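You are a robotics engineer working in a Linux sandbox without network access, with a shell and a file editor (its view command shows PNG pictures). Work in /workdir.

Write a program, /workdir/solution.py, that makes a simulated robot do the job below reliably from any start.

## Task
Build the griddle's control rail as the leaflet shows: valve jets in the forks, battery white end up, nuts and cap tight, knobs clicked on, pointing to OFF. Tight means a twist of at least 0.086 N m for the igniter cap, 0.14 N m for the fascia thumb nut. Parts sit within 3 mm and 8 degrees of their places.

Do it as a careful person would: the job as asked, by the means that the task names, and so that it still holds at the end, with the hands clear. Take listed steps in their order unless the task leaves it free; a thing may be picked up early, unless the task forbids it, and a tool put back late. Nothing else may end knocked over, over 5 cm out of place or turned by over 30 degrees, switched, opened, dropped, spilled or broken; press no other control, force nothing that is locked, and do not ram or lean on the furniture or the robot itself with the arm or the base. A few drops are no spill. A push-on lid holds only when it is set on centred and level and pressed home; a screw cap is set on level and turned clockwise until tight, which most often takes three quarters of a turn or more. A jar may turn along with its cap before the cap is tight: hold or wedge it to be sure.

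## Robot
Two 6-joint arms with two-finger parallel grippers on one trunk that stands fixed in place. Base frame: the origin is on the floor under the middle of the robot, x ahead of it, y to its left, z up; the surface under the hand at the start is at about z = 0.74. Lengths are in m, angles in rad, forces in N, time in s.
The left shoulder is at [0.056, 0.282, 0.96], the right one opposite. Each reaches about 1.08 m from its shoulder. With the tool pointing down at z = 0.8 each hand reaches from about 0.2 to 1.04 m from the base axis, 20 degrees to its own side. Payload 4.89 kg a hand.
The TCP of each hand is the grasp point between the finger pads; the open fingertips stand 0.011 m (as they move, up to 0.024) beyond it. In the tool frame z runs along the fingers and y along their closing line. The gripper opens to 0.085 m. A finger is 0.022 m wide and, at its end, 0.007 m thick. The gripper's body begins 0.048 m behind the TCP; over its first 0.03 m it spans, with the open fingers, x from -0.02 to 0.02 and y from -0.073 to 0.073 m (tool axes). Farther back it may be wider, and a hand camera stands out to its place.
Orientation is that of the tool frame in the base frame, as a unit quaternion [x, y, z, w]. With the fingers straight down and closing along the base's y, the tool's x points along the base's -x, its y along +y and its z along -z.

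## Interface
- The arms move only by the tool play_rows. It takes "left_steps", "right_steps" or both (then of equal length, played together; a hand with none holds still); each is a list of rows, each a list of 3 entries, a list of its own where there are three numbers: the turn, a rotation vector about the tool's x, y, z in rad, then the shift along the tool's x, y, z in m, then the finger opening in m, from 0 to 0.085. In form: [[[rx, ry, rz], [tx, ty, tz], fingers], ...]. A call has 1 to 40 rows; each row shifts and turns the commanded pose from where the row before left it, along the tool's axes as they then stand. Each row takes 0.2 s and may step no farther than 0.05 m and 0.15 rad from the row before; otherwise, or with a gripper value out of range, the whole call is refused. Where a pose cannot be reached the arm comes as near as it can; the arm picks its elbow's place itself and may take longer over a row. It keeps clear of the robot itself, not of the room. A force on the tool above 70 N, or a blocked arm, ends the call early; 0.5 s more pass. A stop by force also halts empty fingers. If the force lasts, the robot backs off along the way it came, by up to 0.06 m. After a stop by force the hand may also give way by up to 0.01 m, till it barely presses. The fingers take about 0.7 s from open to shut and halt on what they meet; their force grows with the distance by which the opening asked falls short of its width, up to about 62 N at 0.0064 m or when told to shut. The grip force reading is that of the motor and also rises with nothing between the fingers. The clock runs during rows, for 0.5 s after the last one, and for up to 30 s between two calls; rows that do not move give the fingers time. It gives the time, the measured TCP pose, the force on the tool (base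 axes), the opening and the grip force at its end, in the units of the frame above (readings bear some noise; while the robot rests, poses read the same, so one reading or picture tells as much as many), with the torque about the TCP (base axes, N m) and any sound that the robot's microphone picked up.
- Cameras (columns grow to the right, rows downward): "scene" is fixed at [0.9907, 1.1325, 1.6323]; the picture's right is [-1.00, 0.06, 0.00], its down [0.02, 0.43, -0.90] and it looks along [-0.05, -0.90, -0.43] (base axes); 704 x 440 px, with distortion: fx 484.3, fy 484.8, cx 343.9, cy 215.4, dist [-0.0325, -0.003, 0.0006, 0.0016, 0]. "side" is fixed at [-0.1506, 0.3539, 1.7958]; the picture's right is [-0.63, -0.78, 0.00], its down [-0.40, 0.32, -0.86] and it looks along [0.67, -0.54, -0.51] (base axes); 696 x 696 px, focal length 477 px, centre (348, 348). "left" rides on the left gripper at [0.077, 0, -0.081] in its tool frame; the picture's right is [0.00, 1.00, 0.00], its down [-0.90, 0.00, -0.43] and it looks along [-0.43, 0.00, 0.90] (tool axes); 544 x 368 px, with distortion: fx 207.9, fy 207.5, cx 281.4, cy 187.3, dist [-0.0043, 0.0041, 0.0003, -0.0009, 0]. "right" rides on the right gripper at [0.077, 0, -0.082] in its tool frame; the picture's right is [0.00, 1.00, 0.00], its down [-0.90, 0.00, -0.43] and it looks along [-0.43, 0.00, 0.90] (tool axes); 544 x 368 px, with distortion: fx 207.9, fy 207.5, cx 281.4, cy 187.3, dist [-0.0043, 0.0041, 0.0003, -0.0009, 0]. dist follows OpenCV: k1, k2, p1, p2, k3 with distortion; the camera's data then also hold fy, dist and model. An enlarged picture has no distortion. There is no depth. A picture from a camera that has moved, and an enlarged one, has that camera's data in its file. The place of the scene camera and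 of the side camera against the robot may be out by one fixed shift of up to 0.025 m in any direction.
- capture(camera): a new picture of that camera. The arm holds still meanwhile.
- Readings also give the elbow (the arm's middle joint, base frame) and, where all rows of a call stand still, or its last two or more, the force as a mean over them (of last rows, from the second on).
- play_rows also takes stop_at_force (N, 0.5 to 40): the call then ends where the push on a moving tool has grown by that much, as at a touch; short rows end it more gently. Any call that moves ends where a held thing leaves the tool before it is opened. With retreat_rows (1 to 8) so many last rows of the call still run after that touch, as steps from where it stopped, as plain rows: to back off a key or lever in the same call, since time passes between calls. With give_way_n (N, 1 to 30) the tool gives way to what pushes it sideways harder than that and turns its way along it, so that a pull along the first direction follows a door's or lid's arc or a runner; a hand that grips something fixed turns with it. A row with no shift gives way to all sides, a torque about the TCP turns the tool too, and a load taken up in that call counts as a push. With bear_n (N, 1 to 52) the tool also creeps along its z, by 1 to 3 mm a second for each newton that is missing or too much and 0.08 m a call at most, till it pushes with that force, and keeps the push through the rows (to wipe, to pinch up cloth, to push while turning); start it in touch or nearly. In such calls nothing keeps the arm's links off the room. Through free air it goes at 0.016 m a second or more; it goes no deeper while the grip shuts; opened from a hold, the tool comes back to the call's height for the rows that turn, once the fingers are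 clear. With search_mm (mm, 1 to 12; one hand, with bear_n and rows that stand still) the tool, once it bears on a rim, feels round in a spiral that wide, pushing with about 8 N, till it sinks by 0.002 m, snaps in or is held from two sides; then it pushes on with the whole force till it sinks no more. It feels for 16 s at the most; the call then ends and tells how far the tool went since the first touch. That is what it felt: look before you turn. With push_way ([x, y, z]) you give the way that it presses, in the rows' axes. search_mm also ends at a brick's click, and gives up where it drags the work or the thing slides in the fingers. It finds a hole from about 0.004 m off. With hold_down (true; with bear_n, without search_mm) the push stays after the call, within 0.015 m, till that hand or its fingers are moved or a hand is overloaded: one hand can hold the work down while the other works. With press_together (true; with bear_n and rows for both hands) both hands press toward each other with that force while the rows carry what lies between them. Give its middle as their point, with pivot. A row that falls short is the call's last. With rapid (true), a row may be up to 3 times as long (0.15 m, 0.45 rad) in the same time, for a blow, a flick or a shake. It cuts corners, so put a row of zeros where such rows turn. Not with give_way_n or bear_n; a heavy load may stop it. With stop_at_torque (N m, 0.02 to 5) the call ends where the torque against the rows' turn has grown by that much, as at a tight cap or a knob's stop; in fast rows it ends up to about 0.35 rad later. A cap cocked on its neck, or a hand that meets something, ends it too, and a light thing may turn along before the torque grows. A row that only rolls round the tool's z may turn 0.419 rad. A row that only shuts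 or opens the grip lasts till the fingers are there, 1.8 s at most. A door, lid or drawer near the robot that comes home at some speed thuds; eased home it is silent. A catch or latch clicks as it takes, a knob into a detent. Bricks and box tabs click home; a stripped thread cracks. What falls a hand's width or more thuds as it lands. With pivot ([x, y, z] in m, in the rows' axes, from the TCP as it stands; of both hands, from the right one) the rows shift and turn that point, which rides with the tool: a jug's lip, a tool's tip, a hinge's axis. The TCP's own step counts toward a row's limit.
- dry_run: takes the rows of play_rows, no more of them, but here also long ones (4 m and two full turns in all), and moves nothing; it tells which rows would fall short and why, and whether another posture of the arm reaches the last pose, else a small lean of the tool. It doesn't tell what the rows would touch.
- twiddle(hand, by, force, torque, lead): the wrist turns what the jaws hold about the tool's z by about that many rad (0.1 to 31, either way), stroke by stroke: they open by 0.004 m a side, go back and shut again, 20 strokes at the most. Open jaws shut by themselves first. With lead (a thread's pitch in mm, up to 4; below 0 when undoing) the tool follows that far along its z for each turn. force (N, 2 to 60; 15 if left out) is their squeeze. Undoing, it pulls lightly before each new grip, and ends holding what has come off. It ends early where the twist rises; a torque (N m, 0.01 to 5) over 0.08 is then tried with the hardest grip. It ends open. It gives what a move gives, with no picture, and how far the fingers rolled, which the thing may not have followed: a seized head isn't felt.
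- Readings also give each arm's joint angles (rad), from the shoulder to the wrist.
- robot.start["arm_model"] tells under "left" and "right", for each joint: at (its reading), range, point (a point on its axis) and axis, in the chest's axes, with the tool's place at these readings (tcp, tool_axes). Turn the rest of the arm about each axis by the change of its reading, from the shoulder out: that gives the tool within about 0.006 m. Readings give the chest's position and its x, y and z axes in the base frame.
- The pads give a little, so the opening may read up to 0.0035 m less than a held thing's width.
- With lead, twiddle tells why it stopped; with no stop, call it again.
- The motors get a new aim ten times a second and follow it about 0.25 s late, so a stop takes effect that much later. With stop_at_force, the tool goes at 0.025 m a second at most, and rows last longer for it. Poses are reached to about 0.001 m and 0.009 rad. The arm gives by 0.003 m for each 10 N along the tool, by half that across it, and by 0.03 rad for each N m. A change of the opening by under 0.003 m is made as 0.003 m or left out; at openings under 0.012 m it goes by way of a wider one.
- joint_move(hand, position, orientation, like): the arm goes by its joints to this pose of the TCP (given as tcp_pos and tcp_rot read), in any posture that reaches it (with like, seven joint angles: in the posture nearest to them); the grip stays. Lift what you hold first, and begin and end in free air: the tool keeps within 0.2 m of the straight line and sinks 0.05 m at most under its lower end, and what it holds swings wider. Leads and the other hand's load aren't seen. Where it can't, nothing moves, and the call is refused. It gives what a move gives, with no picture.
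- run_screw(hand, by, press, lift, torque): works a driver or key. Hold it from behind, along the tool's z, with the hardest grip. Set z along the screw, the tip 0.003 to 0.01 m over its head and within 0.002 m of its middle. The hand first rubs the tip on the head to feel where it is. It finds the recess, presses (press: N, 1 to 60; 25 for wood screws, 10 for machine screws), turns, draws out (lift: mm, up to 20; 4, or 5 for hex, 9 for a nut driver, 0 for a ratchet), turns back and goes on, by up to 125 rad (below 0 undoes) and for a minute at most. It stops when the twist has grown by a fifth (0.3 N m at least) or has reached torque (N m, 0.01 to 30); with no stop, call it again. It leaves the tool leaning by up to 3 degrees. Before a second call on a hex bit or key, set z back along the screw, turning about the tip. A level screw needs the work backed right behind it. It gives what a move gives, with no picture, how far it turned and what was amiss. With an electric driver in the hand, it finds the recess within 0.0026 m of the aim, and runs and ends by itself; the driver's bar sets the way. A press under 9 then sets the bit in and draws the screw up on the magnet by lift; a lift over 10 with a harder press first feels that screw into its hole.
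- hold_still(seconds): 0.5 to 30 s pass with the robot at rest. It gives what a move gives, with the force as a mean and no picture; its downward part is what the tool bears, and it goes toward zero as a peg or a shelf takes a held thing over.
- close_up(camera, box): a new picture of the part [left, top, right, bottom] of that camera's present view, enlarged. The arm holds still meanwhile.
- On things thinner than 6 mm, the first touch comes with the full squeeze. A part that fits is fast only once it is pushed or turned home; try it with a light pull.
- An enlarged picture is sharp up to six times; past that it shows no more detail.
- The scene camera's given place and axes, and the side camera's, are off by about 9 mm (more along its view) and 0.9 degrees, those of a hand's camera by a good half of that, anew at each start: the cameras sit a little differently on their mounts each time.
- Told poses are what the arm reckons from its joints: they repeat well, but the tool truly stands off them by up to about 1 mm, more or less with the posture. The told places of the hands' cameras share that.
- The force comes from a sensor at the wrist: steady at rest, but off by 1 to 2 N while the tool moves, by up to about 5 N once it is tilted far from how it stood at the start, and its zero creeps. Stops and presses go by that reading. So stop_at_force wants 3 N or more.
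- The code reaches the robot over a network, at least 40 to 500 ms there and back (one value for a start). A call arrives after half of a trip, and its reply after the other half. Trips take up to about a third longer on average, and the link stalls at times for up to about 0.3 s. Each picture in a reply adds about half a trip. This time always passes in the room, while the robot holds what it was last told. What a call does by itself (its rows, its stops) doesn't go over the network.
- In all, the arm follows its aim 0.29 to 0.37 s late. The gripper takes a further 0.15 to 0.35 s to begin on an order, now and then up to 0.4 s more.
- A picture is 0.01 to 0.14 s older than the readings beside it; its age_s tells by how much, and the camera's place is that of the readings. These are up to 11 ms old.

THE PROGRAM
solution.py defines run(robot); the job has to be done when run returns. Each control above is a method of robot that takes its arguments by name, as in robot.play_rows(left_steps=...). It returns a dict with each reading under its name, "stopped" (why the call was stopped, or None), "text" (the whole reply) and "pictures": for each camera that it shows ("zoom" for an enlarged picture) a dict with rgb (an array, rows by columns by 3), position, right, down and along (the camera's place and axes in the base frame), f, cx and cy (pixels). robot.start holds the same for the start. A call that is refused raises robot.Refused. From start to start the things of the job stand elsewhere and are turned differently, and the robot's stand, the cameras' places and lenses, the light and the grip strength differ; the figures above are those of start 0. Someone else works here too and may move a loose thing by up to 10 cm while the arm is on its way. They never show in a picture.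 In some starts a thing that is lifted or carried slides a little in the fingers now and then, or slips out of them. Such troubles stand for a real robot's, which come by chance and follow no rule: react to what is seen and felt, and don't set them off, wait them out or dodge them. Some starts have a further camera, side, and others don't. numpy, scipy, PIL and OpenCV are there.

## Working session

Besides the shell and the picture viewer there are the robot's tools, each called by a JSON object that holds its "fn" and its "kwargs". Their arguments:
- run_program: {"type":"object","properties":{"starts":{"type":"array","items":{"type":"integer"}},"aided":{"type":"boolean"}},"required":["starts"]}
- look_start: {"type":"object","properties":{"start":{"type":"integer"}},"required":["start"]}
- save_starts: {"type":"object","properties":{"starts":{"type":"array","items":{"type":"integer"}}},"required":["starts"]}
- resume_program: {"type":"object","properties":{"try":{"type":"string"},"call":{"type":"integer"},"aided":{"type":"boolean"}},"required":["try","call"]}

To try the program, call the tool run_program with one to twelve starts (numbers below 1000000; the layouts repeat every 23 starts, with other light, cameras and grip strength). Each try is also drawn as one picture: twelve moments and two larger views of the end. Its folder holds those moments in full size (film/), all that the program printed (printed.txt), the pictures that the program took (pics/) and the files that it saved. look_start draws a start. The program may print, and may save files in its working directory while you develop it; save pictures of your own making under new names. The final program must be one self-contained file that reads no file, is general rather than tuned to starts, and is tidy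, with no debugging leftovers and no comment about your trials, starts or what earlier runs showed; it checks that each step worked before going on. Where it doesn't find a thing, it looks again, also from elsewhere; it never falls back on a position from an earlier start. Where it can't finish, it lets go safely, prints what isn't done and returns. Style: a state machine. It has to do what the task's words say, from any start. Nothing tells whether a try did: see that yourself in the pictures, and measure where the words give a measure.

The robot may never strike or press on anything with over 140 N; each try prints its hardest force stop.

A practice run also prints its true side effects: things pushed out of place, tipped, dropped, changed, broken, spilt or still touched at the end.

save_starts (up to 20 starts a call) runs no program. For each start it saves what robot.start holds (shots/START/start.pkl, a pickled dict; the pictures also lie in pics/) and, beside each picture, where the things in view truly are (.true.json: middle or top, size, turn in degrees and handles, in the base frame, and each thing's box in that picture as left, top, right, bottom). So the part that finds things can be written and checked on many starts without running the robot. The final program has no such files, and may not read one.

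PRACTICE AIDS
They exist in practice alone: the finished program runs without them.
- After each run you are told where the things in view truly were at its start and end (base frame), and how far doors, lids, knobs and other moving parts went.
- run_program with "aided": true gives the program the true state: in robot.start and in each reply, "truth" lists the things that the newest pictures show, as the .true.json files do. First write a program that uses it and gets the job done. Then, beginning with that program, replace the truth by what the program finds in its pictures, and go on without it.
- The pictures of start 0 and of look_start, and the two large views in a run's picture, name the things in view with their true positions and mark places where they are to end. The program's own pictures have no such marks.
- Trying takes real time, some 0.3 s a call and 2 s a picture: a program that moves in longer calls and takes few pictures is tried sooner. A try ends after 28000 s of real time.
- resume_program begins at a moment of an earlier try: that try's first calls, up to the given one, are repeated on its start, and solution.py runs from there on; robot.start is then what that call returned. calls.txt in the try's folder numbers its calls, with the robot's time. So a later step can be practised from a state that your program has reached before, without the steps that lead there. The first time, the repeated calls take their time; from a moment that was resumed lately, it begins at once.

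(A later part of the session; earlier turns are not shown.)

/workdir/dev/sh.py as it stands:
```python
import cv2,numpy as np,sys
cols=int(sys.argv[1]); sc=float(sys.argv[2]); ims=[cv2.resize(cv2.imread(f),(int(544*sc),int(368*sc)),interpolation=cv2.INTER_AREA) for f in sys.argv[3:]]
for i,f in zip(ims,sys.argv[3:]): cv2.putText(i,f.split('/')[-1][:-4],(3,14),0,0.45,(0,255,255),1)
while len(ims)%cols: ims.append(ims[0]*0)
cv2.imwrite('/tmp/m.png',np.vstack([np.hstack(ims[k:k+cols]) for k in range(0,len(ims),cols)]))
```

View /workdir/runs/041_start191/film.png

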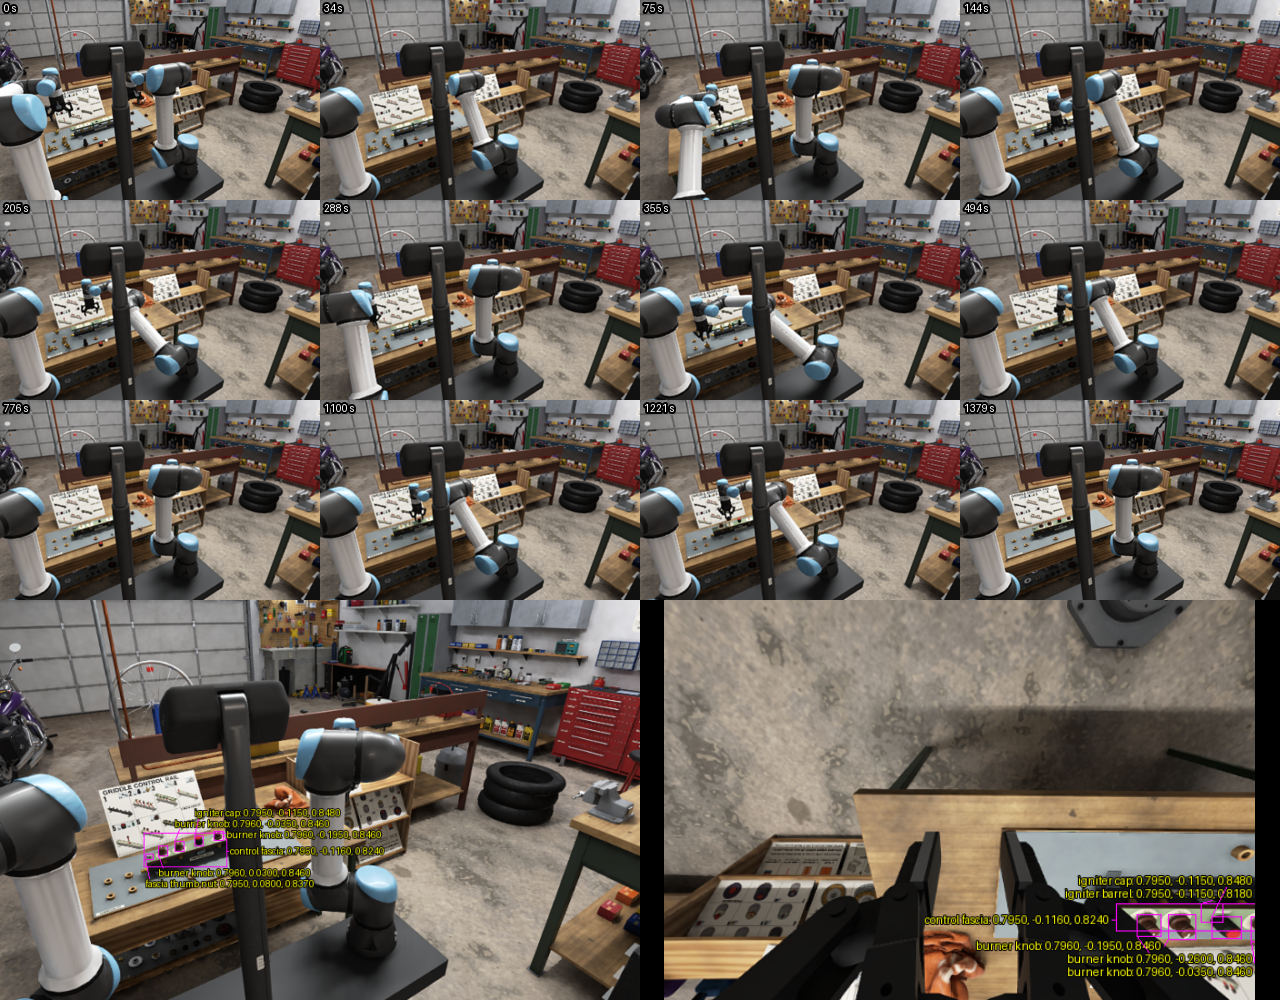

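```bash
cd /workdir/dev; cat src/80_assemble.py; ls ../runs/041_start191 ../runs/041_start191/film
```

```text
# --------------------------------------------------------------------------
# Putting parts in their places
# --------------------------------------------------------------------------

SEATED, SLIDING_FORCE = 4.5 * MM, 10
# How high over its seat a part may come to rest before it is screwed or pressed home.
RESTS = {"nut": 11 * MM, "cap": 8 * MM, "knob": 7 * MM}
# A thread's pitch and its length, and the twist that counts as tight.
THREADS = {"nut": (1 * MM, 6 * MM, 0.14), "cap": (2 * MM, 4 * MM, 0.086)}


def check_assembly(crew):
    """Looks at both ends of the rail and at its middle, to know how it stands before the fascia goes on."""
    bench, views = crew.bench, []
    for y in (0.12, -0.12):
        point = carry(bench.rail, (0, y, 0.06))
        views += crew.close_views(point, 0.085, count=1)
    track_assembly(bench, views, bench.rail[:3, 3], slack(1e-4, 0.02, 0.005, 0.001), (5, 3, 2, 1.3, 0.8, 0.6))


def present(crew, move):
    """Holds the part beside and above its seat, measures both in one picture, and returns the seat."""
    arm, bench, kind, seat = move.arm, crew.bench, move.part.kind, move.target
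    tool = seat @ inverse(arm.held.frame)
    aside = -0.09 * seat[:3, 0] if kind.name == "fascia" else -0.03 * tool[:3, 0]
    hover = shifted(tool, (kind.entry + HOVER) * Z + aside)
    hover[:3, 3] = arm.kinematics.drawn_in(hover[:3, 3], hover[:3, 2])[0]
    crew.travel(arm, hover)
    view = arm.look(kind.shape.surround(arm.tool @ arm.held.frame, 0.012), ball(seat[:3, 3] + 0.01 * Z, 0.04))
    measure_hold(arm, view)
    held, before = (kind.shape, view.tool @ arm.held.frame), bench.rail
    snap("present", view, bench.assembly() + [held])  #dev
    seat = track_assembly(bench, [view], seat[:3, 3], slack(1e-4, 0.0005, 0.003, 0.001), (4, 3, 2, 1.3, 0.8, 0.6),
                          [held]) @ seat
    move.target = bench.rail @ inverse(before) @ move.target
    if kind.name != "fascia":
        shape, frame = counterpart(bench, seat)
        others = [held] + [body for body in bench.assembly() if body[1] is not frame]
        lifted = [(shape, shifted(frame, (seat - move.target)[:3, 3]))]
        motion = displacement(lifted, pose(None, seat[:3, 3]), [view], slack(1e-4, 1e-4, 0.001, 1e-5),
                              (1.3, 0.8, 0.6), others)
        trace("counterpart", tw(seat, motion @ seat))  #dev
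        seat = motion @ seat
    snap("present", view, bench.assembly() + [held])  #dev
    return seat


def counterpart(bench, seat):
    """The body that a part meets at its seat: a valve or the barrel, or else the rail."""
    below = [part for part in bench.fitted if part.kind.name in ("valve", "barrel")
             and np.linalg.norm((part.frame - seat)[:2, 3]) < 0.01]
    return below[0].body if below else (RAIL, bench.rail)


def height_over(arm, seat):
    return float(((arm.tool @ arm.held.frame)[:3, 3] - seat[:3, 3]) @ Z)


def lower(arm, seat, depth):
    """Brings the held part over its seat and down until it touches, or to that height above the seat."""
    tool = aligned(arm, seat)
    arm.go(shifted(tool, max(arm.aim[2, 3] - tool[2, 3], 0) * Z))
    arm.go(shifted(tool, (arm.held.kind.entry + 0.006) * Z))
    arm.follow([shifted(tool, (arm.held.kind.entry + 0.005) * Z)])
    return arm.touch(shifted(tool, depth * Z), 4, step=0.002)


def is_down(arm, seat, height):
    """Whether the held part is that low over its seat. One that seems too high may only have slid in the fingers."""
    if height_over(arm, seat) > height:
        check_hold(arm)
    trace("height", hh(arm, seat))  #dev
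    return height_over(arm, seat) < height


def press(arm, force):
    """Goes on down until the held part bears with that force."""
    for _ in range(3):
        arm.bear(force, rows=6)
        if arm.force[2] > 0.6 * force:
            return


def ease(arm):
    arm.bear(2, rows=6)


def sink(arm, seat, height):
    """Lets the held part slide down to that height over its seat, feeling for the way in where it has to."""
    lower(arm, seat, -3 * MM)
    trace("touch", hh(arm, seat))  #dev
    press(arm, SLIDING_FORCE)
    if is_down(arm, seat, height):
        return True
    arm.bear(SLIDING_FORCE, search_mm=4)
    press(arm, SLIDING_FORCE)
    return is_down(arm, seat, height)


def drop_in(arm, seat):
    """Feeds the battery into the barrel as far as the fingers allow."""
    drop = arm.held.kind.drop
    if lower(arm, seat, drop) and not is_down(arm, seat, drop + 8 * MM):
        arm.bear(5, search_mm=3)
        ease(arm)
    return is_down(arm, seat, drop + 8 * MM)


def insert(arm, seat):
    """Lets the held part down into its place, as far as it goes unturned and unpressed. True if it got there."""
    if arm.held.kind.drop:
        return drop_in(arm, seat)
    down = sink(arm, seat, RESTS.get(arm.held.kind.name, SEATED))
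    ease(arm)
    return down or "snap" in arm.heard


def recentre(arm, tool):
    """Takes the open fingers back to the thread's axis."""
    arm.follow(arm.sweep(arm.aim, tool))


def regrip(arm, seat, height):
    """Lets go of a nut or the cap at that height over its seat and sets the fingers evenly round it."""
    kind, tool = arm.held.kind, aligned(arm, seat)
    tool = pose(swing(tool[:3, 2], -Z) @ tool[:3, :3], seat[:3, 3] + fitting_grips(kind)[0].tool[2, 3] * Z)
    tool = tool @ pose(None, -arm.off_centre * Y)
    arm.set_fingers(opening_for(arm.width, MARGINS[0]))
    recentre(arm, shifted(tool, height * Z))
    arm.held = Part(kind, inverse(tool) @ seat)


def tighten(arm, upright, wanted):
    """Turns on with the hardest grip until the wrist feels the wanted twist. Returns the most that it felt."""
    opening, twists = arm.opening, []
    for _ in range(3):
        arm.set_fingers(0)
        unloaded = arm.moment[2]
        for _ in range(5):
            arm.play([arm.aim @ pose(turn(Z, angle)) for angle in (0.06, 0.12, 0.18)], loaded=True)
            twists.append(arm.moment[2] - unloaded)
            if len(twists) > 1 and min(twists[-2:]) > wanted:
                break
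        arm.set_fingers(opening)
        recentre(arm, upright)
        trace("twists", np.round(twists, 2))  #dev
        if min(twists[-2:]) > wanted:
            break
    return sorted(twists)[-2]


def screw_home(arm, seat):
    """Turns a nut or the cap that rests on its thread until it is tight. One that binds early is undone again."""
    pitch, length, tight = THREADS[arm.held.kind.name]
    height = min(height_over(arm, seat), length)
    regrip(arm, seat, max(height, 1.5 * MM))
    lowest = aligned(arm, seat)
    for _ in range(4):
        turns = np.clip(height / pitch + 1, 1.5, 3)
        stopped = arm.twiddle(by=2 * np.pi * turns, force=15, torque=tight, lead=pitch / MM)
        height -= pitch * abs(arm.reply["fingers rolled"]) / (2 * np.pi)
        upright = shifted(lowest, max(height, 1.5 * MM) * Z)
        recentre(arm, upright)
        trace("twiddled", hh(arm, seat), height)  #dev
        if stopped and height < 1.2 * MM:
            break
    if height < 1.2 * MM and tighten(arm, upright, tight + 0.05) > tight:
        return True
    unscrew(arm, pitch)
    return False


def unscrew(arm, pitch):
    """Undoes a nut or the cap until it is off its thread and in the fingers."""
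    replies = (arm.twiddle(by=-31, force=30, lead=-pitch / MM) for _ in range(5))
    if "come off" not in next(filter(None, replies), ""):
        raise Setback(f"the {arm.held.kind.name} does not come off its thread")
    arm.set_fingers(0)


def click_home(arm, _seat):
    """Presses a knob onto its stem until it snaps on. Where nothing is heard, a light pull tells whether it did."""
    for force in (22, 34, 44, 52):
        if "snap" not in arm.heard:
            arm.bear(force, rows=6)
    trace("pressed", hh(arm, _seat), arm.heard)  #dev
    ease(arm)
    return "snap" in arm.heard or arm.touch(shifted(arm.aim, 8 * MM * Z), 4, step=0.001)


FASTENINGS = {"nut": screw_home, "cap": screw_home, "knob": click_home}


def as_seen(part, views, bench, heights=(0,)):
    """A part where the views show it best: in its place, or at about one of some heights over it."""
    shape, seat = part.body
    others = bench.bodies(without=[part])
    freedom = slack(0.02, 0.05, 0.002, 0.002)
    frames = [respun(shape, fit(shape, shifted(seat, height * Z), views, freedom, others=others), views, others)
              for height in heights]
    best = max((Part(part.kind, frame, edge_support(shape, frame, views, others)) for frame in frames),
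               key=lambda seen: seen.score)
    trace("after", round(best.score, 2), tw(seat, best.frame))  #dev
    snap("after", views[0], [best.body] + others)  #dev
    return best


def is_seated(part, seat):
    offset = (part.frame - seat)[:3, 3]
    return (part.score > FAIR_SCORE and np.linalg.norm(offset[:2]) < 2.5 * MM and abs(offset[2]) < 3.5 * MM
            and np.linalg.norm(turn_between(seat, part.frame) * [1, 1, part.kind.period > 0]) < 0.075)


def take_hold(crew, move, part):
    """Shuts the fingers on a part that is on the rail."""
    move.arm.opening = opening_for(move.grip.width, MARGINS[1])
    crew.travel(move.arm, backed(part.frame @ move.grip.tool, STANDOFF))
    close_on(move.arm, part, move.grip, MARGINS[1])


def turn_to_off(crew, move, knob):
    """Turns a knob that has snapped on askew until it points the right way."""
    arm = move.arm
    take_hold(crew, move, knob)
    turned = arm.aim @ pose(turn(Z, -turn_between(knob.frame, move.target)[2]))
    arm.play(arm.line(arm.aim, turned) + [turned], loaded=True, stop_at_torque=0.2)
    let_go(arm, MARGINS[1])
../runs/041_start191:
calls.txt
film
film.png
pics
printed.txt
solution.py

../runs/041_start191/film:
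00_0s.png
01_34s.png
02_75s.png
03_144s.png
04_205s.png
05_288s.png
06_355s.png
07_494s.png
08_776s.png
09_1100s.png
10_1221s.png
11_1379s.png
```

```bash
cd /workdir/dev; F=""; for r in ../runs/041_start*; do F="$F $(ls $r/pics/*_zoom.png | sort -t/ -k5 -V | tail -1)"; done; python3 sh.py 4 0.62 $F; echo $F
```

```text
../runs/041_start184/pics/526_zoom.png ../runs/041_start185/pics/553_zoom.png ../runs/041_start186/pics/573_zoom.png ../runs/041_start187/pics/639_zoom.png ../runs/041_start188/pics/534_zoom.png ../runs/041_start189/pics/617_zoom.png ../runs/041_start190/pics/560_zoom.png ../runs/041_start191/pics/619_zoom.png ../runs/041_start192/pics/582_zoom.png ../runs/041_start193/pics/622_zoom.png ../runs/041_start194/pics/486_zoom.png ../runs/041_start195/pics/528_zoom.png
```

View /tmp/m.png

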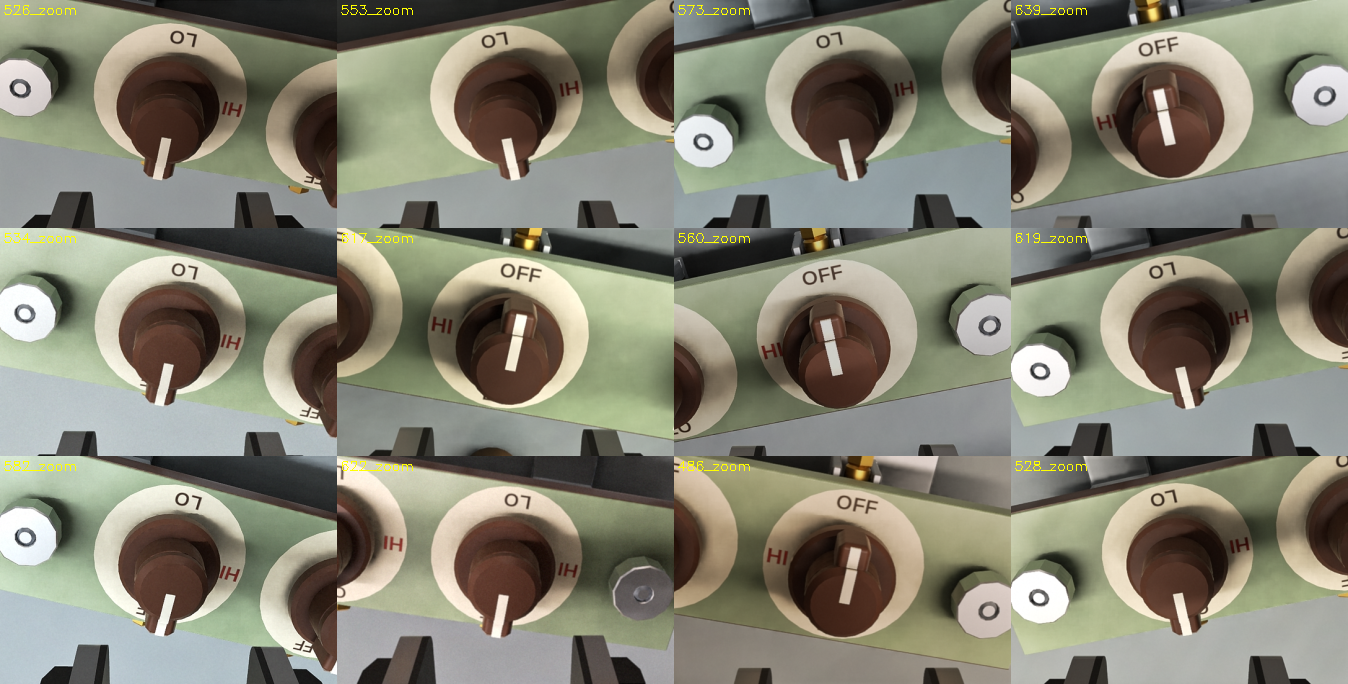

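{"fn": "run_program", "kwargs": {"starts": [196,197,198,199,200,201,202,203,204,205,206], "aided": false}}

```text
start 196: the program ran to its end; ended at 1374 s after 510 calls; force stops 0; side effects: none; picture: runs/042_start196/film.png
truly, at the start (base frame, m): gas valve middle [0.666, 0.307, 0.783], turned 180.0 degrees; gas valve middle [0.668, 0.372, 0.783], turned -176.0 degrees; gas valve middle [0.833, 0.437, 0.783], turned 26.0 degrees; gas valve middle [0.642, 0.236, 0.783], turned 82.0 degrees; igniter barrel middle [0.686, 0.154, 0.778], turned -16.0 degrees; igniter battery middle [0.618, -0.111, 0.747], turned -87.0 degrees; control fascia middle [0.925, 0.035, 0.757], turned -90.0 degrees; burner knob middle [0.608, -0.247, 0.753], turned -38.0 degrees; burner knob middle [0.7, -0.406, 0.753], turned -122.0 degrees; burner knob middle [0.87, -0.253, 0.765], turned 71.0 degrees; burner knob middle [0.817, -0.368, 0.765], turned 25.0 degrees; igniter cap middle [0.593, 0.003, 0.754], turned -162.0 degrees; fascia thumb nut middle [0.634, 0.069, 0.749], turned 5.0 degrees; fascia thumb nut middle [0.69, -0.15, 0.759], turned -90.0 degrees
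truly, at the end (base frame, m): gas valve middle [0.809, 0.116, 0.823], turned -90.0 degrees; gas valve middle [0.81, -0.044, 0.823], turned -89.0 degrees; gas valve middle [0.809, 0.181, 0.823], turned -90.0 degrees; gas valve middle [0.81, -0.109, 0.823], turned -90.0 degrees; igniter barrel middle [0.795, 0.035, 0.818], turned -2.0 degrees; igniter battery middle [0.795, 0.035, 0.829], turned 68.0 degrees; control fascia middle [0.794, 0.036, 0.824], turned -90.0 degrees; burner knob middle [0.795, 0.18, 0.846], turned -90.0 degrees; burner knob middle [0.795, -0.044, 0.846], turned -90.0 degrees; burner knob middle [0.795, -0.109, 0.846], turned -90.0 degrees; burner knob middle [0.795, 0.116, 0.846], turned -90.0 degrees; igniter cap middle [0.795, 0.035, 0.848], turned 120.0 degrees; fascia thumb nut middle [0.795, -0.16, 0.837], turned -20.0 degrees; fascia thumb nut middle [0.794, 0.23, 0.837], turned -83.0 degrees
The control rail is built.

start 197: the program ran to its end; ended at 1343 s after 476 calls; force stops 0; side effects: none; picture: runs/042_start197/film.png
truly, at the start (base frame, m): gas valve middle [0.705, 0.201, 0.783], turned -169.0 degrees; gas valve middle [0.938, 0.37, 0.783], turned 85.0 degrees; gas valve middle [0.864, 0.3, 0.783], turned -139.0 degrees; gas valve middle [1.0, 0.318, 0.783], turned -23.0 degrees; igniter barrel middle [0.702, 0.29, 0.778], turned -2.0 degrees; igniter battery middle [0.678, -0.038, 0.765], turned 60.0 degrees; control fascia middle [0.992, 0.031, 0.757], turned 93.0 degrees; burner knob middle [0.8, -0.431, 0.765], turned -51.0 degrees; burner knob middle [0.703, -0.34, 0.765], turned 13.0 degrees; burner knob middle [0.932, -0.356, 0.765], turned -141.0 degrees; burner knob middle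 [0.961, -0.29, 0.765], turned 112.0 degrees; igniter cap middle [0.676, 0.036, 0.754], turned -132.0 degrees; fascia thumb nut middle [0.746, -0.157, 0.759], turned 81.0 degrees; fascia thumb nut middle [0.74, -0.2, 0.759], turned -90.0 degrees; gas rail middle [0.845, -0.002, 0.798], turned -90.0 degrees; griddle board middle [0.86, -0.015, 0.753], turned -90.0 degrees
truly, at the end (base frame, m): gas valve middle [0.861, -0.16, 0.823], turned -89.0 degrees; gas valve middle [0.86, 0.065, 0.823], turned -90.0 degrees; gas valve middle [0.86, 0.13, 0.823], turned -90.0 degrees; gas valve middle [0.86, -0.095, 0.823], turned -90.0 degrees; igniter barrel middle [0.845, -0.015, 0.818], turned -2.0 degrees; igniter battery middle [0.845, -0.015, 0.829], turned 55.0 degrees; control fascia middle [0.845, -0.014, 0.824], turned -90.0 degrees; burner knob middle [0.845, -0.095, 0.846], turned -90.0 degrees; burner knob middle [0.846, -0.16, 0.846], turned -91.0 degrees; burner knob middle [0.845, 0.13, 0.846], turned -90.0 degrees; burner knob middle [0.845, 0.065, 0.846], turned -90.0 degrees; igniter cap middle [0.845, -0.015, 0.848], turned -167.0 degrees; fascia thumb nut middle [0.845, 0.18, 0.837], turned 95.0 degrees; fascia thumb nut middle [0.845, -0.21, 0.837], turned -121.0 degrees
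The control rail is built.

start 198: the program ran to its end; ended at 1651 s after 556 calls; force stops 0; side effects: none; picture: runs/042_start198/film.png
truly, at the start (base frame, m): gas valve middle [0.927, 0.351, 0.783], turned -158.0 degrees; gas valve middle [0.81, 0.441, 0.783], turned 138.0 degrees; gas valve middle [0.862, 0.36, 0.783], turned 115.0 degrees; gas valve middle [0.691, 0.252, 0.783], turned -37.0 degrees; igniter barrel middle [0.655, 0.416, 0.778], turned 35.0 degrees; igniter battery middle [0.612, 0.005, 0.765], turned -6.0 degrees; control fascia middle [0.929, 0.013, 0.757], turned 84.0 degrees; burner knob middle [0.749, -0.42, 0.755], turned -158.0 degrees; burner knob middle [0.665, -0.254, 0.765], turned -20.0 degrees; burner knob middle [0.896, -0.357, 0.765], turned 98.0 degrees; burner knob middle [0.941, -0.244, 0.765], turned 46.0 degrees; igniter cap middle [0.626, -0.038, 0.754], turned -90.0 degrees; fascia thumb nut middle [0.637, 0.024, 0.751], turned -90.0 degrees; fascia thumb nut middle [0.69, -0.15, 0.759], turned -90.0 degrees; gas rail middle [0.795, 0.048, 0.798], turned -90.0 degrees
truly, at the end (base frame, m): gas valve middle [0.811, 0.18, 0.823], turned -90.0 degrees; gas valve middle [0.811, 0.115, 0.823], turned -89.0 degrees; gas valve middle [0.811, -0.045, 0.823], turned -90.0 degrees; gas valve middle [0.811, -0.11, 0.823], turned -90.0 degrees; igniter barrel middle [0.796, 0.035, 0.818], turned 88.0 degrees; igniter battery middle [0.796, 0.035, 0.829], turned 9.0 degrees; control fascia middle [0.796, 0.034, 0.824], turned -90.0 degrees; burner knob middle [0.796, 0.115, 0.846], turned -90.0 degrees; burner knob middle [0.796, 0.18, 0.846], turned -91.0 degrees; burner knob middle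 [0.796, -0.11, 0.846], turned -91.0 degrees; burner knob middle [0.796, -0.045, 0.846], turned -89.0 degrees; igniter cap middle [0.796, 0.035, 0.848], turned 0.0 degrees; fascia thumb nut middle [0.796, -0.16, 0.837], turned 53.0 degrees; fascia thumb nut middle [0.796, 0.23, 0.837], turned -85.0 degrees
choose: no loose barrel is known
set_down: the nut slipped from the fingers
The control rail is built.

start 199: the program ran to its end; ended at 1348 s after 530 calls; force stops 0; side effects: none; picture: runs/042_start199/film.png
truly, at the start (base frame, m): gas valve middle [0.743, 0.321, 0.783], turned 14.0 degrees; gas valve middle [0.933, 0.341, 0.783], turned -48.0 degrees; gas valve middle [0.922, 0.237, 0.783], turned 159.0 degrees; gas valve middle [0.997, 0.264, 0.783], turned -149.0 degrees; igniter barrel middle [0.715, 0.253, 0.778], turned 174.0 degrees; igniter battery middle [0.668, -0.029, 0.747], turned -92.0 degrees; control fascia middle [0.975, -0.065, 0.757], turned -90.0 degrees; burner knob middle [0.816, -0.517, 0.753], turned -20.0 degrees; burner knob middle [0.758, -0.354, 0.765], turned 104.0 degrees; burner knob middle [0.907, -0.351, 0.765], turned -150.0 degrees; burner knob middle [0.95, -0.438, 0.765], turned -156.0 degrees; igniter cap middle [0.76, -0.017, 0.766], turned -105.0 degrees; fascia thumb nut middle [0.666, -0.164, 0.747], turned -20.0 degrees; fascia thumb nut middle [0.744, -0.262, 0.759], turned 12.0 degrees; gas rail middle [0.845, -0.052, 0.798], turned -90.0 degrees
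truly, at the end (base frame, m): gas valve middle [0.859, -0.145, 0.823], turned -90.0 degrees; gas valve middle [0.859, 0.015, 0.823], turned -90.0 degrees; gas valve middle [0.86, 0.08, 0.823], turned -90.0 degrees; gas valve middle [0.859, -0.21, 0.823], turned -89.0 degrees; igniter barrel middle [0.845, -0.065, 0.818], turned 178.0 degrees; igniter battery middle [0.844, -0.065, 0.829], turned 39.0 degrees; control fascia middle [0.845, -0.066, 0.824], turned -90.0 degrees; burner knob middle [0.845, 0.08, 0.846], turned -90.0 degrees; burner knob middle [0.845, -0.21, 0.846], turned -91.0 degrees; burner knob middle [0.845, -0.145, 0.846], turned -89.0 degrees; burner knob middle [0.845, 0.014, 0.846], turned -90.0 degrees; igniter cap middle [0.845, -0.065, 0.848], turned -90.0 degrees; fascia thumb nut middle [0.845, 0.13, 0.837], turned 31.0 degrees
pick: the knob is not where it was
The control rail is built.

start 200: the program ran to its end; ended at 1447 s after 472 calls; force stops 0; side effects: none; picture: runs/042_start200/film.png
truly, at the start (base frame, m): gas valve middle [0.808, 0.333, 0.783], turned -78.0 degrees; gas valve middle [0.671, 0.258, 0.763], turned 20.0 degrees; gas valve middle [0.706, 0.158, 0.783], turned -56.0 degrees; gas valve middle [0.934, 0.241, 0.783], turned 121.0 degrees; igniter barrel middle [0.669, 0.078, 0.778], turned -94.0 degrees; igniter battery middle [0.627, -0.003, 0.765], turned -26.0 degrees; control fascia middle [0.923, -0.187, 0.757], turned -98.0 degrees; burner knob middle [0.72, -0.312, 0.765], turned 76.0 degrees; burner knob middle [0.654, -0.415, 0.765], turned 63.0 degrees; burner knob middle [0.782, -0.348, 0.765], turned 1.0 degrees; burner knob middle [0.81, -0.42, 0.765], turned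 -90.0 degrees; igniter cap middle [0.588, -0.126, 0.754], turned 73.0 degrees; fascia thumb nut middle [0.698, -0.104, 0.759], turned -113.0 degrees; fascia thumb nut middle [0.69, -0.25, 0.759], turned -90.0 degrees; gas rail middle [0.795, -0.052, 0.798], turned -90.0 degrees; griddle board middle [0.81, -0.065, 0.753], turned -90.0 degrees
truly, at the end (base frame, m): gas valve middle [0.811, 0.015, 0.823], turned -90.0 degrees; gas valve middle [0.811, -0.145, 0.823], turned -90.0 degrees; gas valve middle [0.811, -0.209, 0.823], turned -88.0 degrees; gas valve middle [0.811, 0.081, 0.823], turned -89.0 degrees; igniter barrel middle [0.796, -0.065, 0.818], turned -92.0 degrees; igniter battery middle [0.795, -0.064, 0.829], turned -23.0 degrees; control fascia middle [0.796, -0.065, 0.824], turned -90.0 degrees; burner knob middle [0.796, -0.21, 0.846], turned -90.0 degrees; burner knob middle [0.796, 0.015, 0.846], turned -91.0 degrees; burner knob middle [0.796, 0.08, 0.846], turned -91.0 degrees; burner knob middle [0.797, -0.145, 0.846], turned -90.0 degrees; igniter cap middle [0.796, -0.065, 0.848], turned 134.0 degrees; fascia thumb nut middle [0.796, 0.13, 0.837], turned -123.0 degrees; fascia thumb nut middle [0.796, -0.26, 0.837], turned -120.0 degrees
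truly, parts that move: white spares box lid flap turns from 90 (shut) to 0 (open) degrees: 0 at the start, 0 to 0 on the way, 0 at the end
The control rail is built.

start 201: the program ran to its end; ended at 1351 s after 455 calls; force stops 0; side effects: none; picture: runs/042_start201/film.png
truly, at the start (base frame, m): gas valve middle [0.759, 0.16, 0.783], turned 86.0 degrees; gas valve middle [0.901, 0.269, 0.783], turned 28.0 degrees; gas valve middle [0.678, 0.137, 0.783], turned 157.0 degrees; gas valve middle [0.703, 0.246, 0.783], turned 5.0 degrees; igniter barrel middle [0.882, 0.212, 0.778], turned -179.0 degrees; igniter battery middle [0.682, -0.105, 0.777], turned -73.0 degrees; control fascia middle [0.925, -0.115, 0.757], turned -90.0 degrees; burner knob middle [0.772, -0.556, 0.753], turned -131.0 degrees; burner knob middle [0.693, -0.572, 0.755], turned -156.0 degrees; burner knob middle [0.936, -0.373, 0.765], turned -63.0 degrees; burner knob middle [0.913, -0.454, 0.765], turned -118.0 degrees; igniter cap middle [0.616, -0.178, 0.755], turned 86.0 degrees; fascia thumb nut middle [0.7, -0.143, 0.759], turned 83.0 degrees; fascia thumb nut middle [0.667, -0.304, 0.759], turned 37.0 degrees; gas rail middle [0.795, -0.102, 0.798], turned -90.0 degrees; griddle board middle [0.81, -0.115, 0.753], turned -90.0 degrees
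truly, at the end (base frame, m): gas valve middle [0.809, 0.03, 0.823], turned -90.0 degrees; gas valve middle [0.809, -0.035, 0.823], turned -90.0 degrees; gas valve middle [0.809, -0.26, 0.823], turned -90.0 degrees; gas valve middle [0.809, -0.195, 0.823], turned -90.0 degrees; igniter barrel middle [0.794, -0.115, 0.818], turned 88.0 degrees; igniter battery middle [0.794, -0.115, 0.829], turned -63.0 degrees; control fascia middle [0.793, -0.115, 0.824], turned -90.0 degrees; burner knob middle [0.795, -0.035, 0.846], turned -90.0 degrees; burner knob middle [0.794, -0.26, 0.846], turned -90.0 degrees; burner knob middle [0.795, 0.03, 0.846], turned -91.0 degrees; burner knob middle [0.794, -0.195, 0.846], turned -89.0 degrees; igniter cap middle [0.794, -0.115, 0.848], turned -108.0 degrees; fascia thumb nut middle [0.794, -0.31, 0.837], turned 92.0 degrees; fascia thumb nut middle [0.795, 0.08, 0.837], turned 51.0 degrees
The control rail is built.

start 202: the program ran to its end; ended at 1402 s after 615 calls; force stops 0; side effects: none; picture: runs/042_start202/film.png
truly, at the start (base frame, m): gas valve middle [0.824, 0.194, 0.783], turned 15.0 degrees; gas valve middle [0.925, 0.306, 0.783], turned 32.0 degrees; gas valve middle [0.722, 0.209, 0.783], turned -111.0 degrees; gas valve middle [0.965, 0.236, 0.783], turned -97.0 degrees; igniter barrel middle [0.876, 0.203, 0.778], turned 132.0 degrees; igniter battery middle [0.667, -0.044, 0.765], turned 89.0 degrees; control fascia middle [0.975, -0.115, 0.757], turned -90.0 degrees; burner knob middle [0.79, -0.548, 0.759], turned -44.0 degrees; burner knob middle [0.883, -0.529, 0.765], turned -103.0 degrees; burner knob middle [0.869, -0.375, 0.765], turned -22.0 degrees; burner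 knob middle [0.935, -0.416, 0.765], turned 119.0 degrees; igniter cap middle [0.742, -0.112, 0.766], turned -52.0 degrees; fascia thumb nut middle [0.682, -0.205, 0.747], turned -106.0 degrees; fascia thumb nut middle [0.705, -0.304, 0.759], turned 28.0 degrees; gas rail middle [0.845, -0.102, 0.798], turned -90.0 degrees
truly, at the end (base frame, m): gas valve middle [0.814, -0.023, 0.823], turned -115.0 degrees; gas valve middle [0.842, 0.036, 0.823], turned -116.0 degrees; gas valve middle [0.712, -0.224, 0.829], turned -124.0 degrees; gas valve middle [0.744, -0.166, 0.823], turned -115.0 degrees; igniter barrel middle [0.765, -0.088, 0.818], turned 64.0 degrees; igniter battery middle [0.667, -0.044, 0.765], turned 89.0 degrees; control fascia middle [0.928, -0.156, 0.757], turned -102.0 degrees; burner knob middle [0.79, -0.549, 0.759], turned -45.0 degrees; burner knob middle [0.884, -0.529, 0.765], turned -103.0 degrees; burner knob middle [0.866, -0.384, 0.765], turned -25.0 degrees; burner knob middle [0.784, -0.352, 0.765], turned 120.0 degrees; igniter cap middle [0.723, -0.105, 0.766], turned -60.0 degrees; fascia thumb nut middle [0.682, -0.205, 0.747], turned -106.0 degrees; fascia thumb nut middle [0.705, -0.304, 0.759], turned 28.0 degrees
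pick: the fascia is not where it was
haul: the fascia is not where it was
line_up: the fascia is not seen between the fingers
draw_back: the fascia does not go into its place
examine: the fascia is not seen in its place
draw_back: the fascia does not go into its place
examine: the fascia is not seen in its place
line_up: the rail is not where it was
examine: the fascia is not seen in its place
Not done: fascia, nut, battery, cap, knob

start 203: the program ran to its end; ended at 1379 s after 477 calls; force stops 0; side effects: none; picture: runs/042_start203/film.png
truly, at the start (base frame, m): gas valve middle [0.852, 0.228, 0.783], turned -83.0 degrees; gas valve middle [0.774, 0.173, 0.783], turned 35.0 degrees; gas valve middle [0.738, 0.001, 0.783], turned 164.0 degrees; gas valve middle [0.972, 0.226, 0.783], turned -66.0 degrees; igniter barrel middle [0.74, 0.094, 0.778], turned 166.0 degrees; igniter battery middle [0.687, -0.227, 0.765], turned 156.0 degrees; control fascia middle [1.011, -0.244, 0.752], turned -91.0 degrees; burner knob middle [0.886, -0.614, 0.753], turned 16.0 degrees; burner knob middle [0.756, -0.449, 0.765], turned 159.0 degrees; burner knob middle [0.958, -0.548, 0.765], turned 33.0 degrees; burner knob middle [0.82, -0.484, 0.765], turned -122.0 degrees; igniter cap middle [0.739, -0.284, 0.766], turned 91.0 degrees; fascia thumb nut middle [0.671, -0.155, 0.747], turned 162.0 degrees; fascia thumb nut middle [0.74, -0.35, 0.759], turned -90.0 degrees
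truly, at the end (base frame, m): gas valve middle [0.86, -0.245, 0.823], turned -90.0 degrees; gas valve middle [0.86, -0.02, 0.823], turned -90.0 degrees; gas valve middle [0.86, -0.31, 0.823], turned -90.0 degrees; gas valve middle [0.86, -0.085, 0.823], turned -90.0 degrees; igniter barrel middle [0.845, -0.165, 0.818], turned 88.0 degrees; igniter battery middle [0.845, -0.165, 0.829], turned 166.0 degrees; control fascia middle [0.845, -0.164, 0.824], turned -90.0 degrees; burner knob middle [0.845, -0.245, 0.846], turned -90.0 degrees; burner knob middle [0.845, -0.085, 0.846], turned -90.0 degrees; burner knob middle [0.845, -0.02, 0.846], turned -90.0 degrees; burner knob middle [0.846, -0.31, 0.846], turned -89.0 degrees; igniter cap middle [0.845, -0.165, 0.848], turned 67.0 degrees; fascia thumb nut middle [0.845, -0.36, 0.837], turned 129.0 degrees; fascia thumb nut middle [0.845, 0.03, 0.837], turned -99.0 degrees
The control rail is built.

start 204: the program ran to its end; ended at 1435 s after 508 calls; force stops 0; side effects: none; picture: runs/042_start204/film.png
truly, at the start (base frame, m): gas valve middle [0.754, 0.387, 0.783], turned 127.0 degrees; gas valve middle [0.753, 0.306, 0.783], turned 2.0 degrees; gas valve middle [0.938, 0.404, 0.783], turned -52.0 degrees; gas valve middle [0.829, 0.276, 0.783], turned -71.0 degrees; igniter barrel middle [0.743, 0.085, 0.778], turned 79.0 degrees; igniter battery middle [0.714, -0.104, 0.777], turned 41.0 degrees; control fascia middle [0.972, 0.011, 0.757], turned 94.0 degrees; burner knob middle [0.698, -0.365, 0.765], turned -34.0 degrees; burner knob middle [0.846, -0.454, 0.753], turned 65.0 degrees; burner knob middle [0.963, -0.324, 0.765], turned -156.0 degrees; burner knob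 middle [0.968, -0.248, 0.765], turned 49.0 degrees; igniter cap middle [0.659, 0.031, 0.754], turned -73.0 degrees; fascia thumb nut middle [0.657, -0.055, 0.747], turned -102.0 degrees; fascia thumb nut middle [0.74, -0.2, 0.759], turned -90.0 degrees; gas rail middle [0.845, -0.002, 0.798], turned -90.0 degrees
truly, at the end (base frame, m): gas valve middle [0.861, 0.13, 0.823], turned -90.0 degrees; gas valve middle [0.86, -0.16, 0.823], turned -90.0 degrees; gas valve middle [0.86, 0.065, 0.823], turned -90.0 degrees; gas valve middle [0.86, -0.095, 0.823], turned -90.0 degrees; igniter barrel middle [0.846, -0.015, 0.818], turned -2.0 degrees; igniter battery middle [0.845, -0.015, 0.829], turned 46.0 degrees; control fascia middle [0.846, -0.016, 0.824], turned -90.0 degrees; burner knob middle [0.846, 0.13, 0.846], turned -90.0 degrees; burner knob middle [0.846, -0.095, 0.846], turned -90.0 degrees; burner knob middle [0.846, -0.16, 0.846], turned -89.0 degrees; burner knob middle [0.846, 0.065, 0.846], turned -90.0 degrees; igniter cap middle [0.846, -0.015, 0.848], turned -117.0 degrees; fascia thumb nut middle [0.846, 0.18, 0.837], turned -100.0 degrees; fascia thumb nut middle [0.845, -0.21, 0.837], turned -120.0 degrees
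The control rail is built.

start 205: the program ran to its end; ended at 1446 s after 520 calls; force stops 0; side effects: none; picture: runs/042_start205/film.png
truly, at the start (base frame, m): gas valve middle [0.956, 0.23, 0.783], turned -28.0 degrees; gas valve middle [0.874, 0.153, 0.783], turned 69.0 degrees; gas valve middle [0.751, 0.103, 0.783], turned 121.0 degrees; gas valve middle [0.733, 0.294, 0.783], turned 5.0 degrees; igniter barrel middle [0.838, 0.241, 0.778], turned -32.0 degrees; igniter battery middle [0.67, -0.154, 0.747], turned 90.0 degrees; control fascia middle [0.975, -0.115, 0.757], turned -90.0 degrees; burner knob middle [0.717, -0.439, 0.765], turned 87.0 degrees; burner knob middle [0.656, -0.339, 0.753], turned 61.0 degrees; burner knob middle [0.907, -0.42, 0.765], turned -176.0 degrees; burner knob middle [0.839, -0.518, 0.765], turned -98.0 degrees; igniter cap middle [0.704, -0.074, 0.766], turned -76.0 degrees; fascia thumb nut middle [0.755, -0.218, 0.759], turned 20.0 degrees; fascia thumb nut middle [0.74, -0.3, 0.759], turned -90.0 degrees
truly, at the end (base frame, m): gas valve middle [0.861, -0.195, 0.823], turned -90.0 degrees; gas valve middle [0.86, 0.03, 0.823], turned -90.0 degrees; gas valve middle [0.86, -0.035, 0.823], turned -89.0 degrees; gas valve middle [0.861, -0.26, 0.823], turned -90.0 degrees; igniter barrel middle [0.846, -0.115, 0.818], turned -92.0 degrees; igniter battery middle [0.845, -0.115, 0.829], turned -5.0 degrees; control fascia middle [0.846, -0.116, 0.824], turned -90.0 degrees; burner knob middle [0.846, 0.03, 0.846], turned -90.0 degrees; burner knob middle [0.847, -0.195, 0.846], turned -90.0 degrees; burner knob middle [0.846, -0.26, 0.846], turned -89.0 degrees; burner knob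 middle [0.846, -0.036, 0.846], turned -90.0 degrees; igniter cap middle [0.846, -0.115, 0.848], turned -108.0 degrees; fascia thumb nut middle [0.845, 0.08, 0.837], turned -7.0 degrees; fascia thumb nut middle [0.846, -0.31, 0.837], turned -104.0 degrees
truly, parts that move: white spares box lid flap turns from 90 (shut) to 0 (open) degrees: 0 at the start, 0 to 0 on the way, 0 at the end
The control rail is built.

start 206: the program ran to its end; ended at 1537 s after 570 calls; force stops 0; side effects: none; picture: runs/042_start206/film.png
truly, at the start (base frame, m): gas valve middle [0.922, 0.302, 0.783], turned 144.0 degrees; gas valve middle [0.7, 0.36, 0.783], turned 5.0 degrees; gas valve middle [0.944, 0.401, 0.783], turned 73.0 degrees; gas valve middle [0.801, 0.27, 0.783], turned 156.0 degrees; igniter barrel middle [0.733, 0.198, 0.778], turned -69.0 degrees; igniter battery middle [0.705, -0.1, 0.777], turned -156.0 degrees; control fascia middle [0.975, -0.015, 0.757], turned -90.0 degrees; burner knob middle [0.749, -0.448, 0.759], turned -6.0 degrees; burner knob middle [0.881, -0.445, 0.76], turned 115.0 degrees; burner knob middle [0.941, -0.312, 0.765], turned -143.0 degrees; burner knob middle [0.937, -0.405, 0.765], turned 176.0 degrees; igniter cap middle [0.637, -0.021, 0.754], turned 35.0 degrees; fascia thumb nut middle [0.687, 0.04, 0.751], turned 90.0 degrees; fascia thumb nut middle [0.762, -0.216, 0.759], turned 100.0 degrees; gas rail middle [0.845, -0.002, 0.798], turned -90.0 degrees; griddle board middle [0.86, -0.015, 0.753], turned -90.0 degrees
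truly, at the end (base frame, m): gas valve middle [0.86, 0.065, 0.823], turned -90.0 degrees; gas valve middle [0.86, -0.095, 0.823], turned -90.0 degrees; gas valve middle [0.86, -0.16, 0.823], turned -90.0 degrees; gas valve middle [0.86, 0.13, 0.823], turned -90.0 degrees; igniter barrel middle [0.845, -0.015, 0.818], turned -92.0 degrees; igniter battery middle [0.845, -0.016, 0.829], turned -159.0 degrees; control fascia middle [0.845, -0.014, 0.824], turned -90.0 degrees; burner knob middle [0.846, 0.13, 0.846], turned -91.0 degrees; burner knob middle [0.846, 0.065, 0.846], turned -89.0 degrees; burner knob middle [0.846, -0.16, 0.846], turned -90.0 degrees; burner knob middle [0.845, -0.095, 0.846], turned -89.0 degrees; igniter cap middle [0.845, -0.015, 0.848], turned -163.0 degrees; fascia thumb nut middle [0.845, 0.18, 0.837], turned -99.0 degrees; fascia thumb nut middle [0.845, -0.21, 0.837], turned 84.0 degrees
pick: the fingers met something on the way to the cap
The control rail is built.
```

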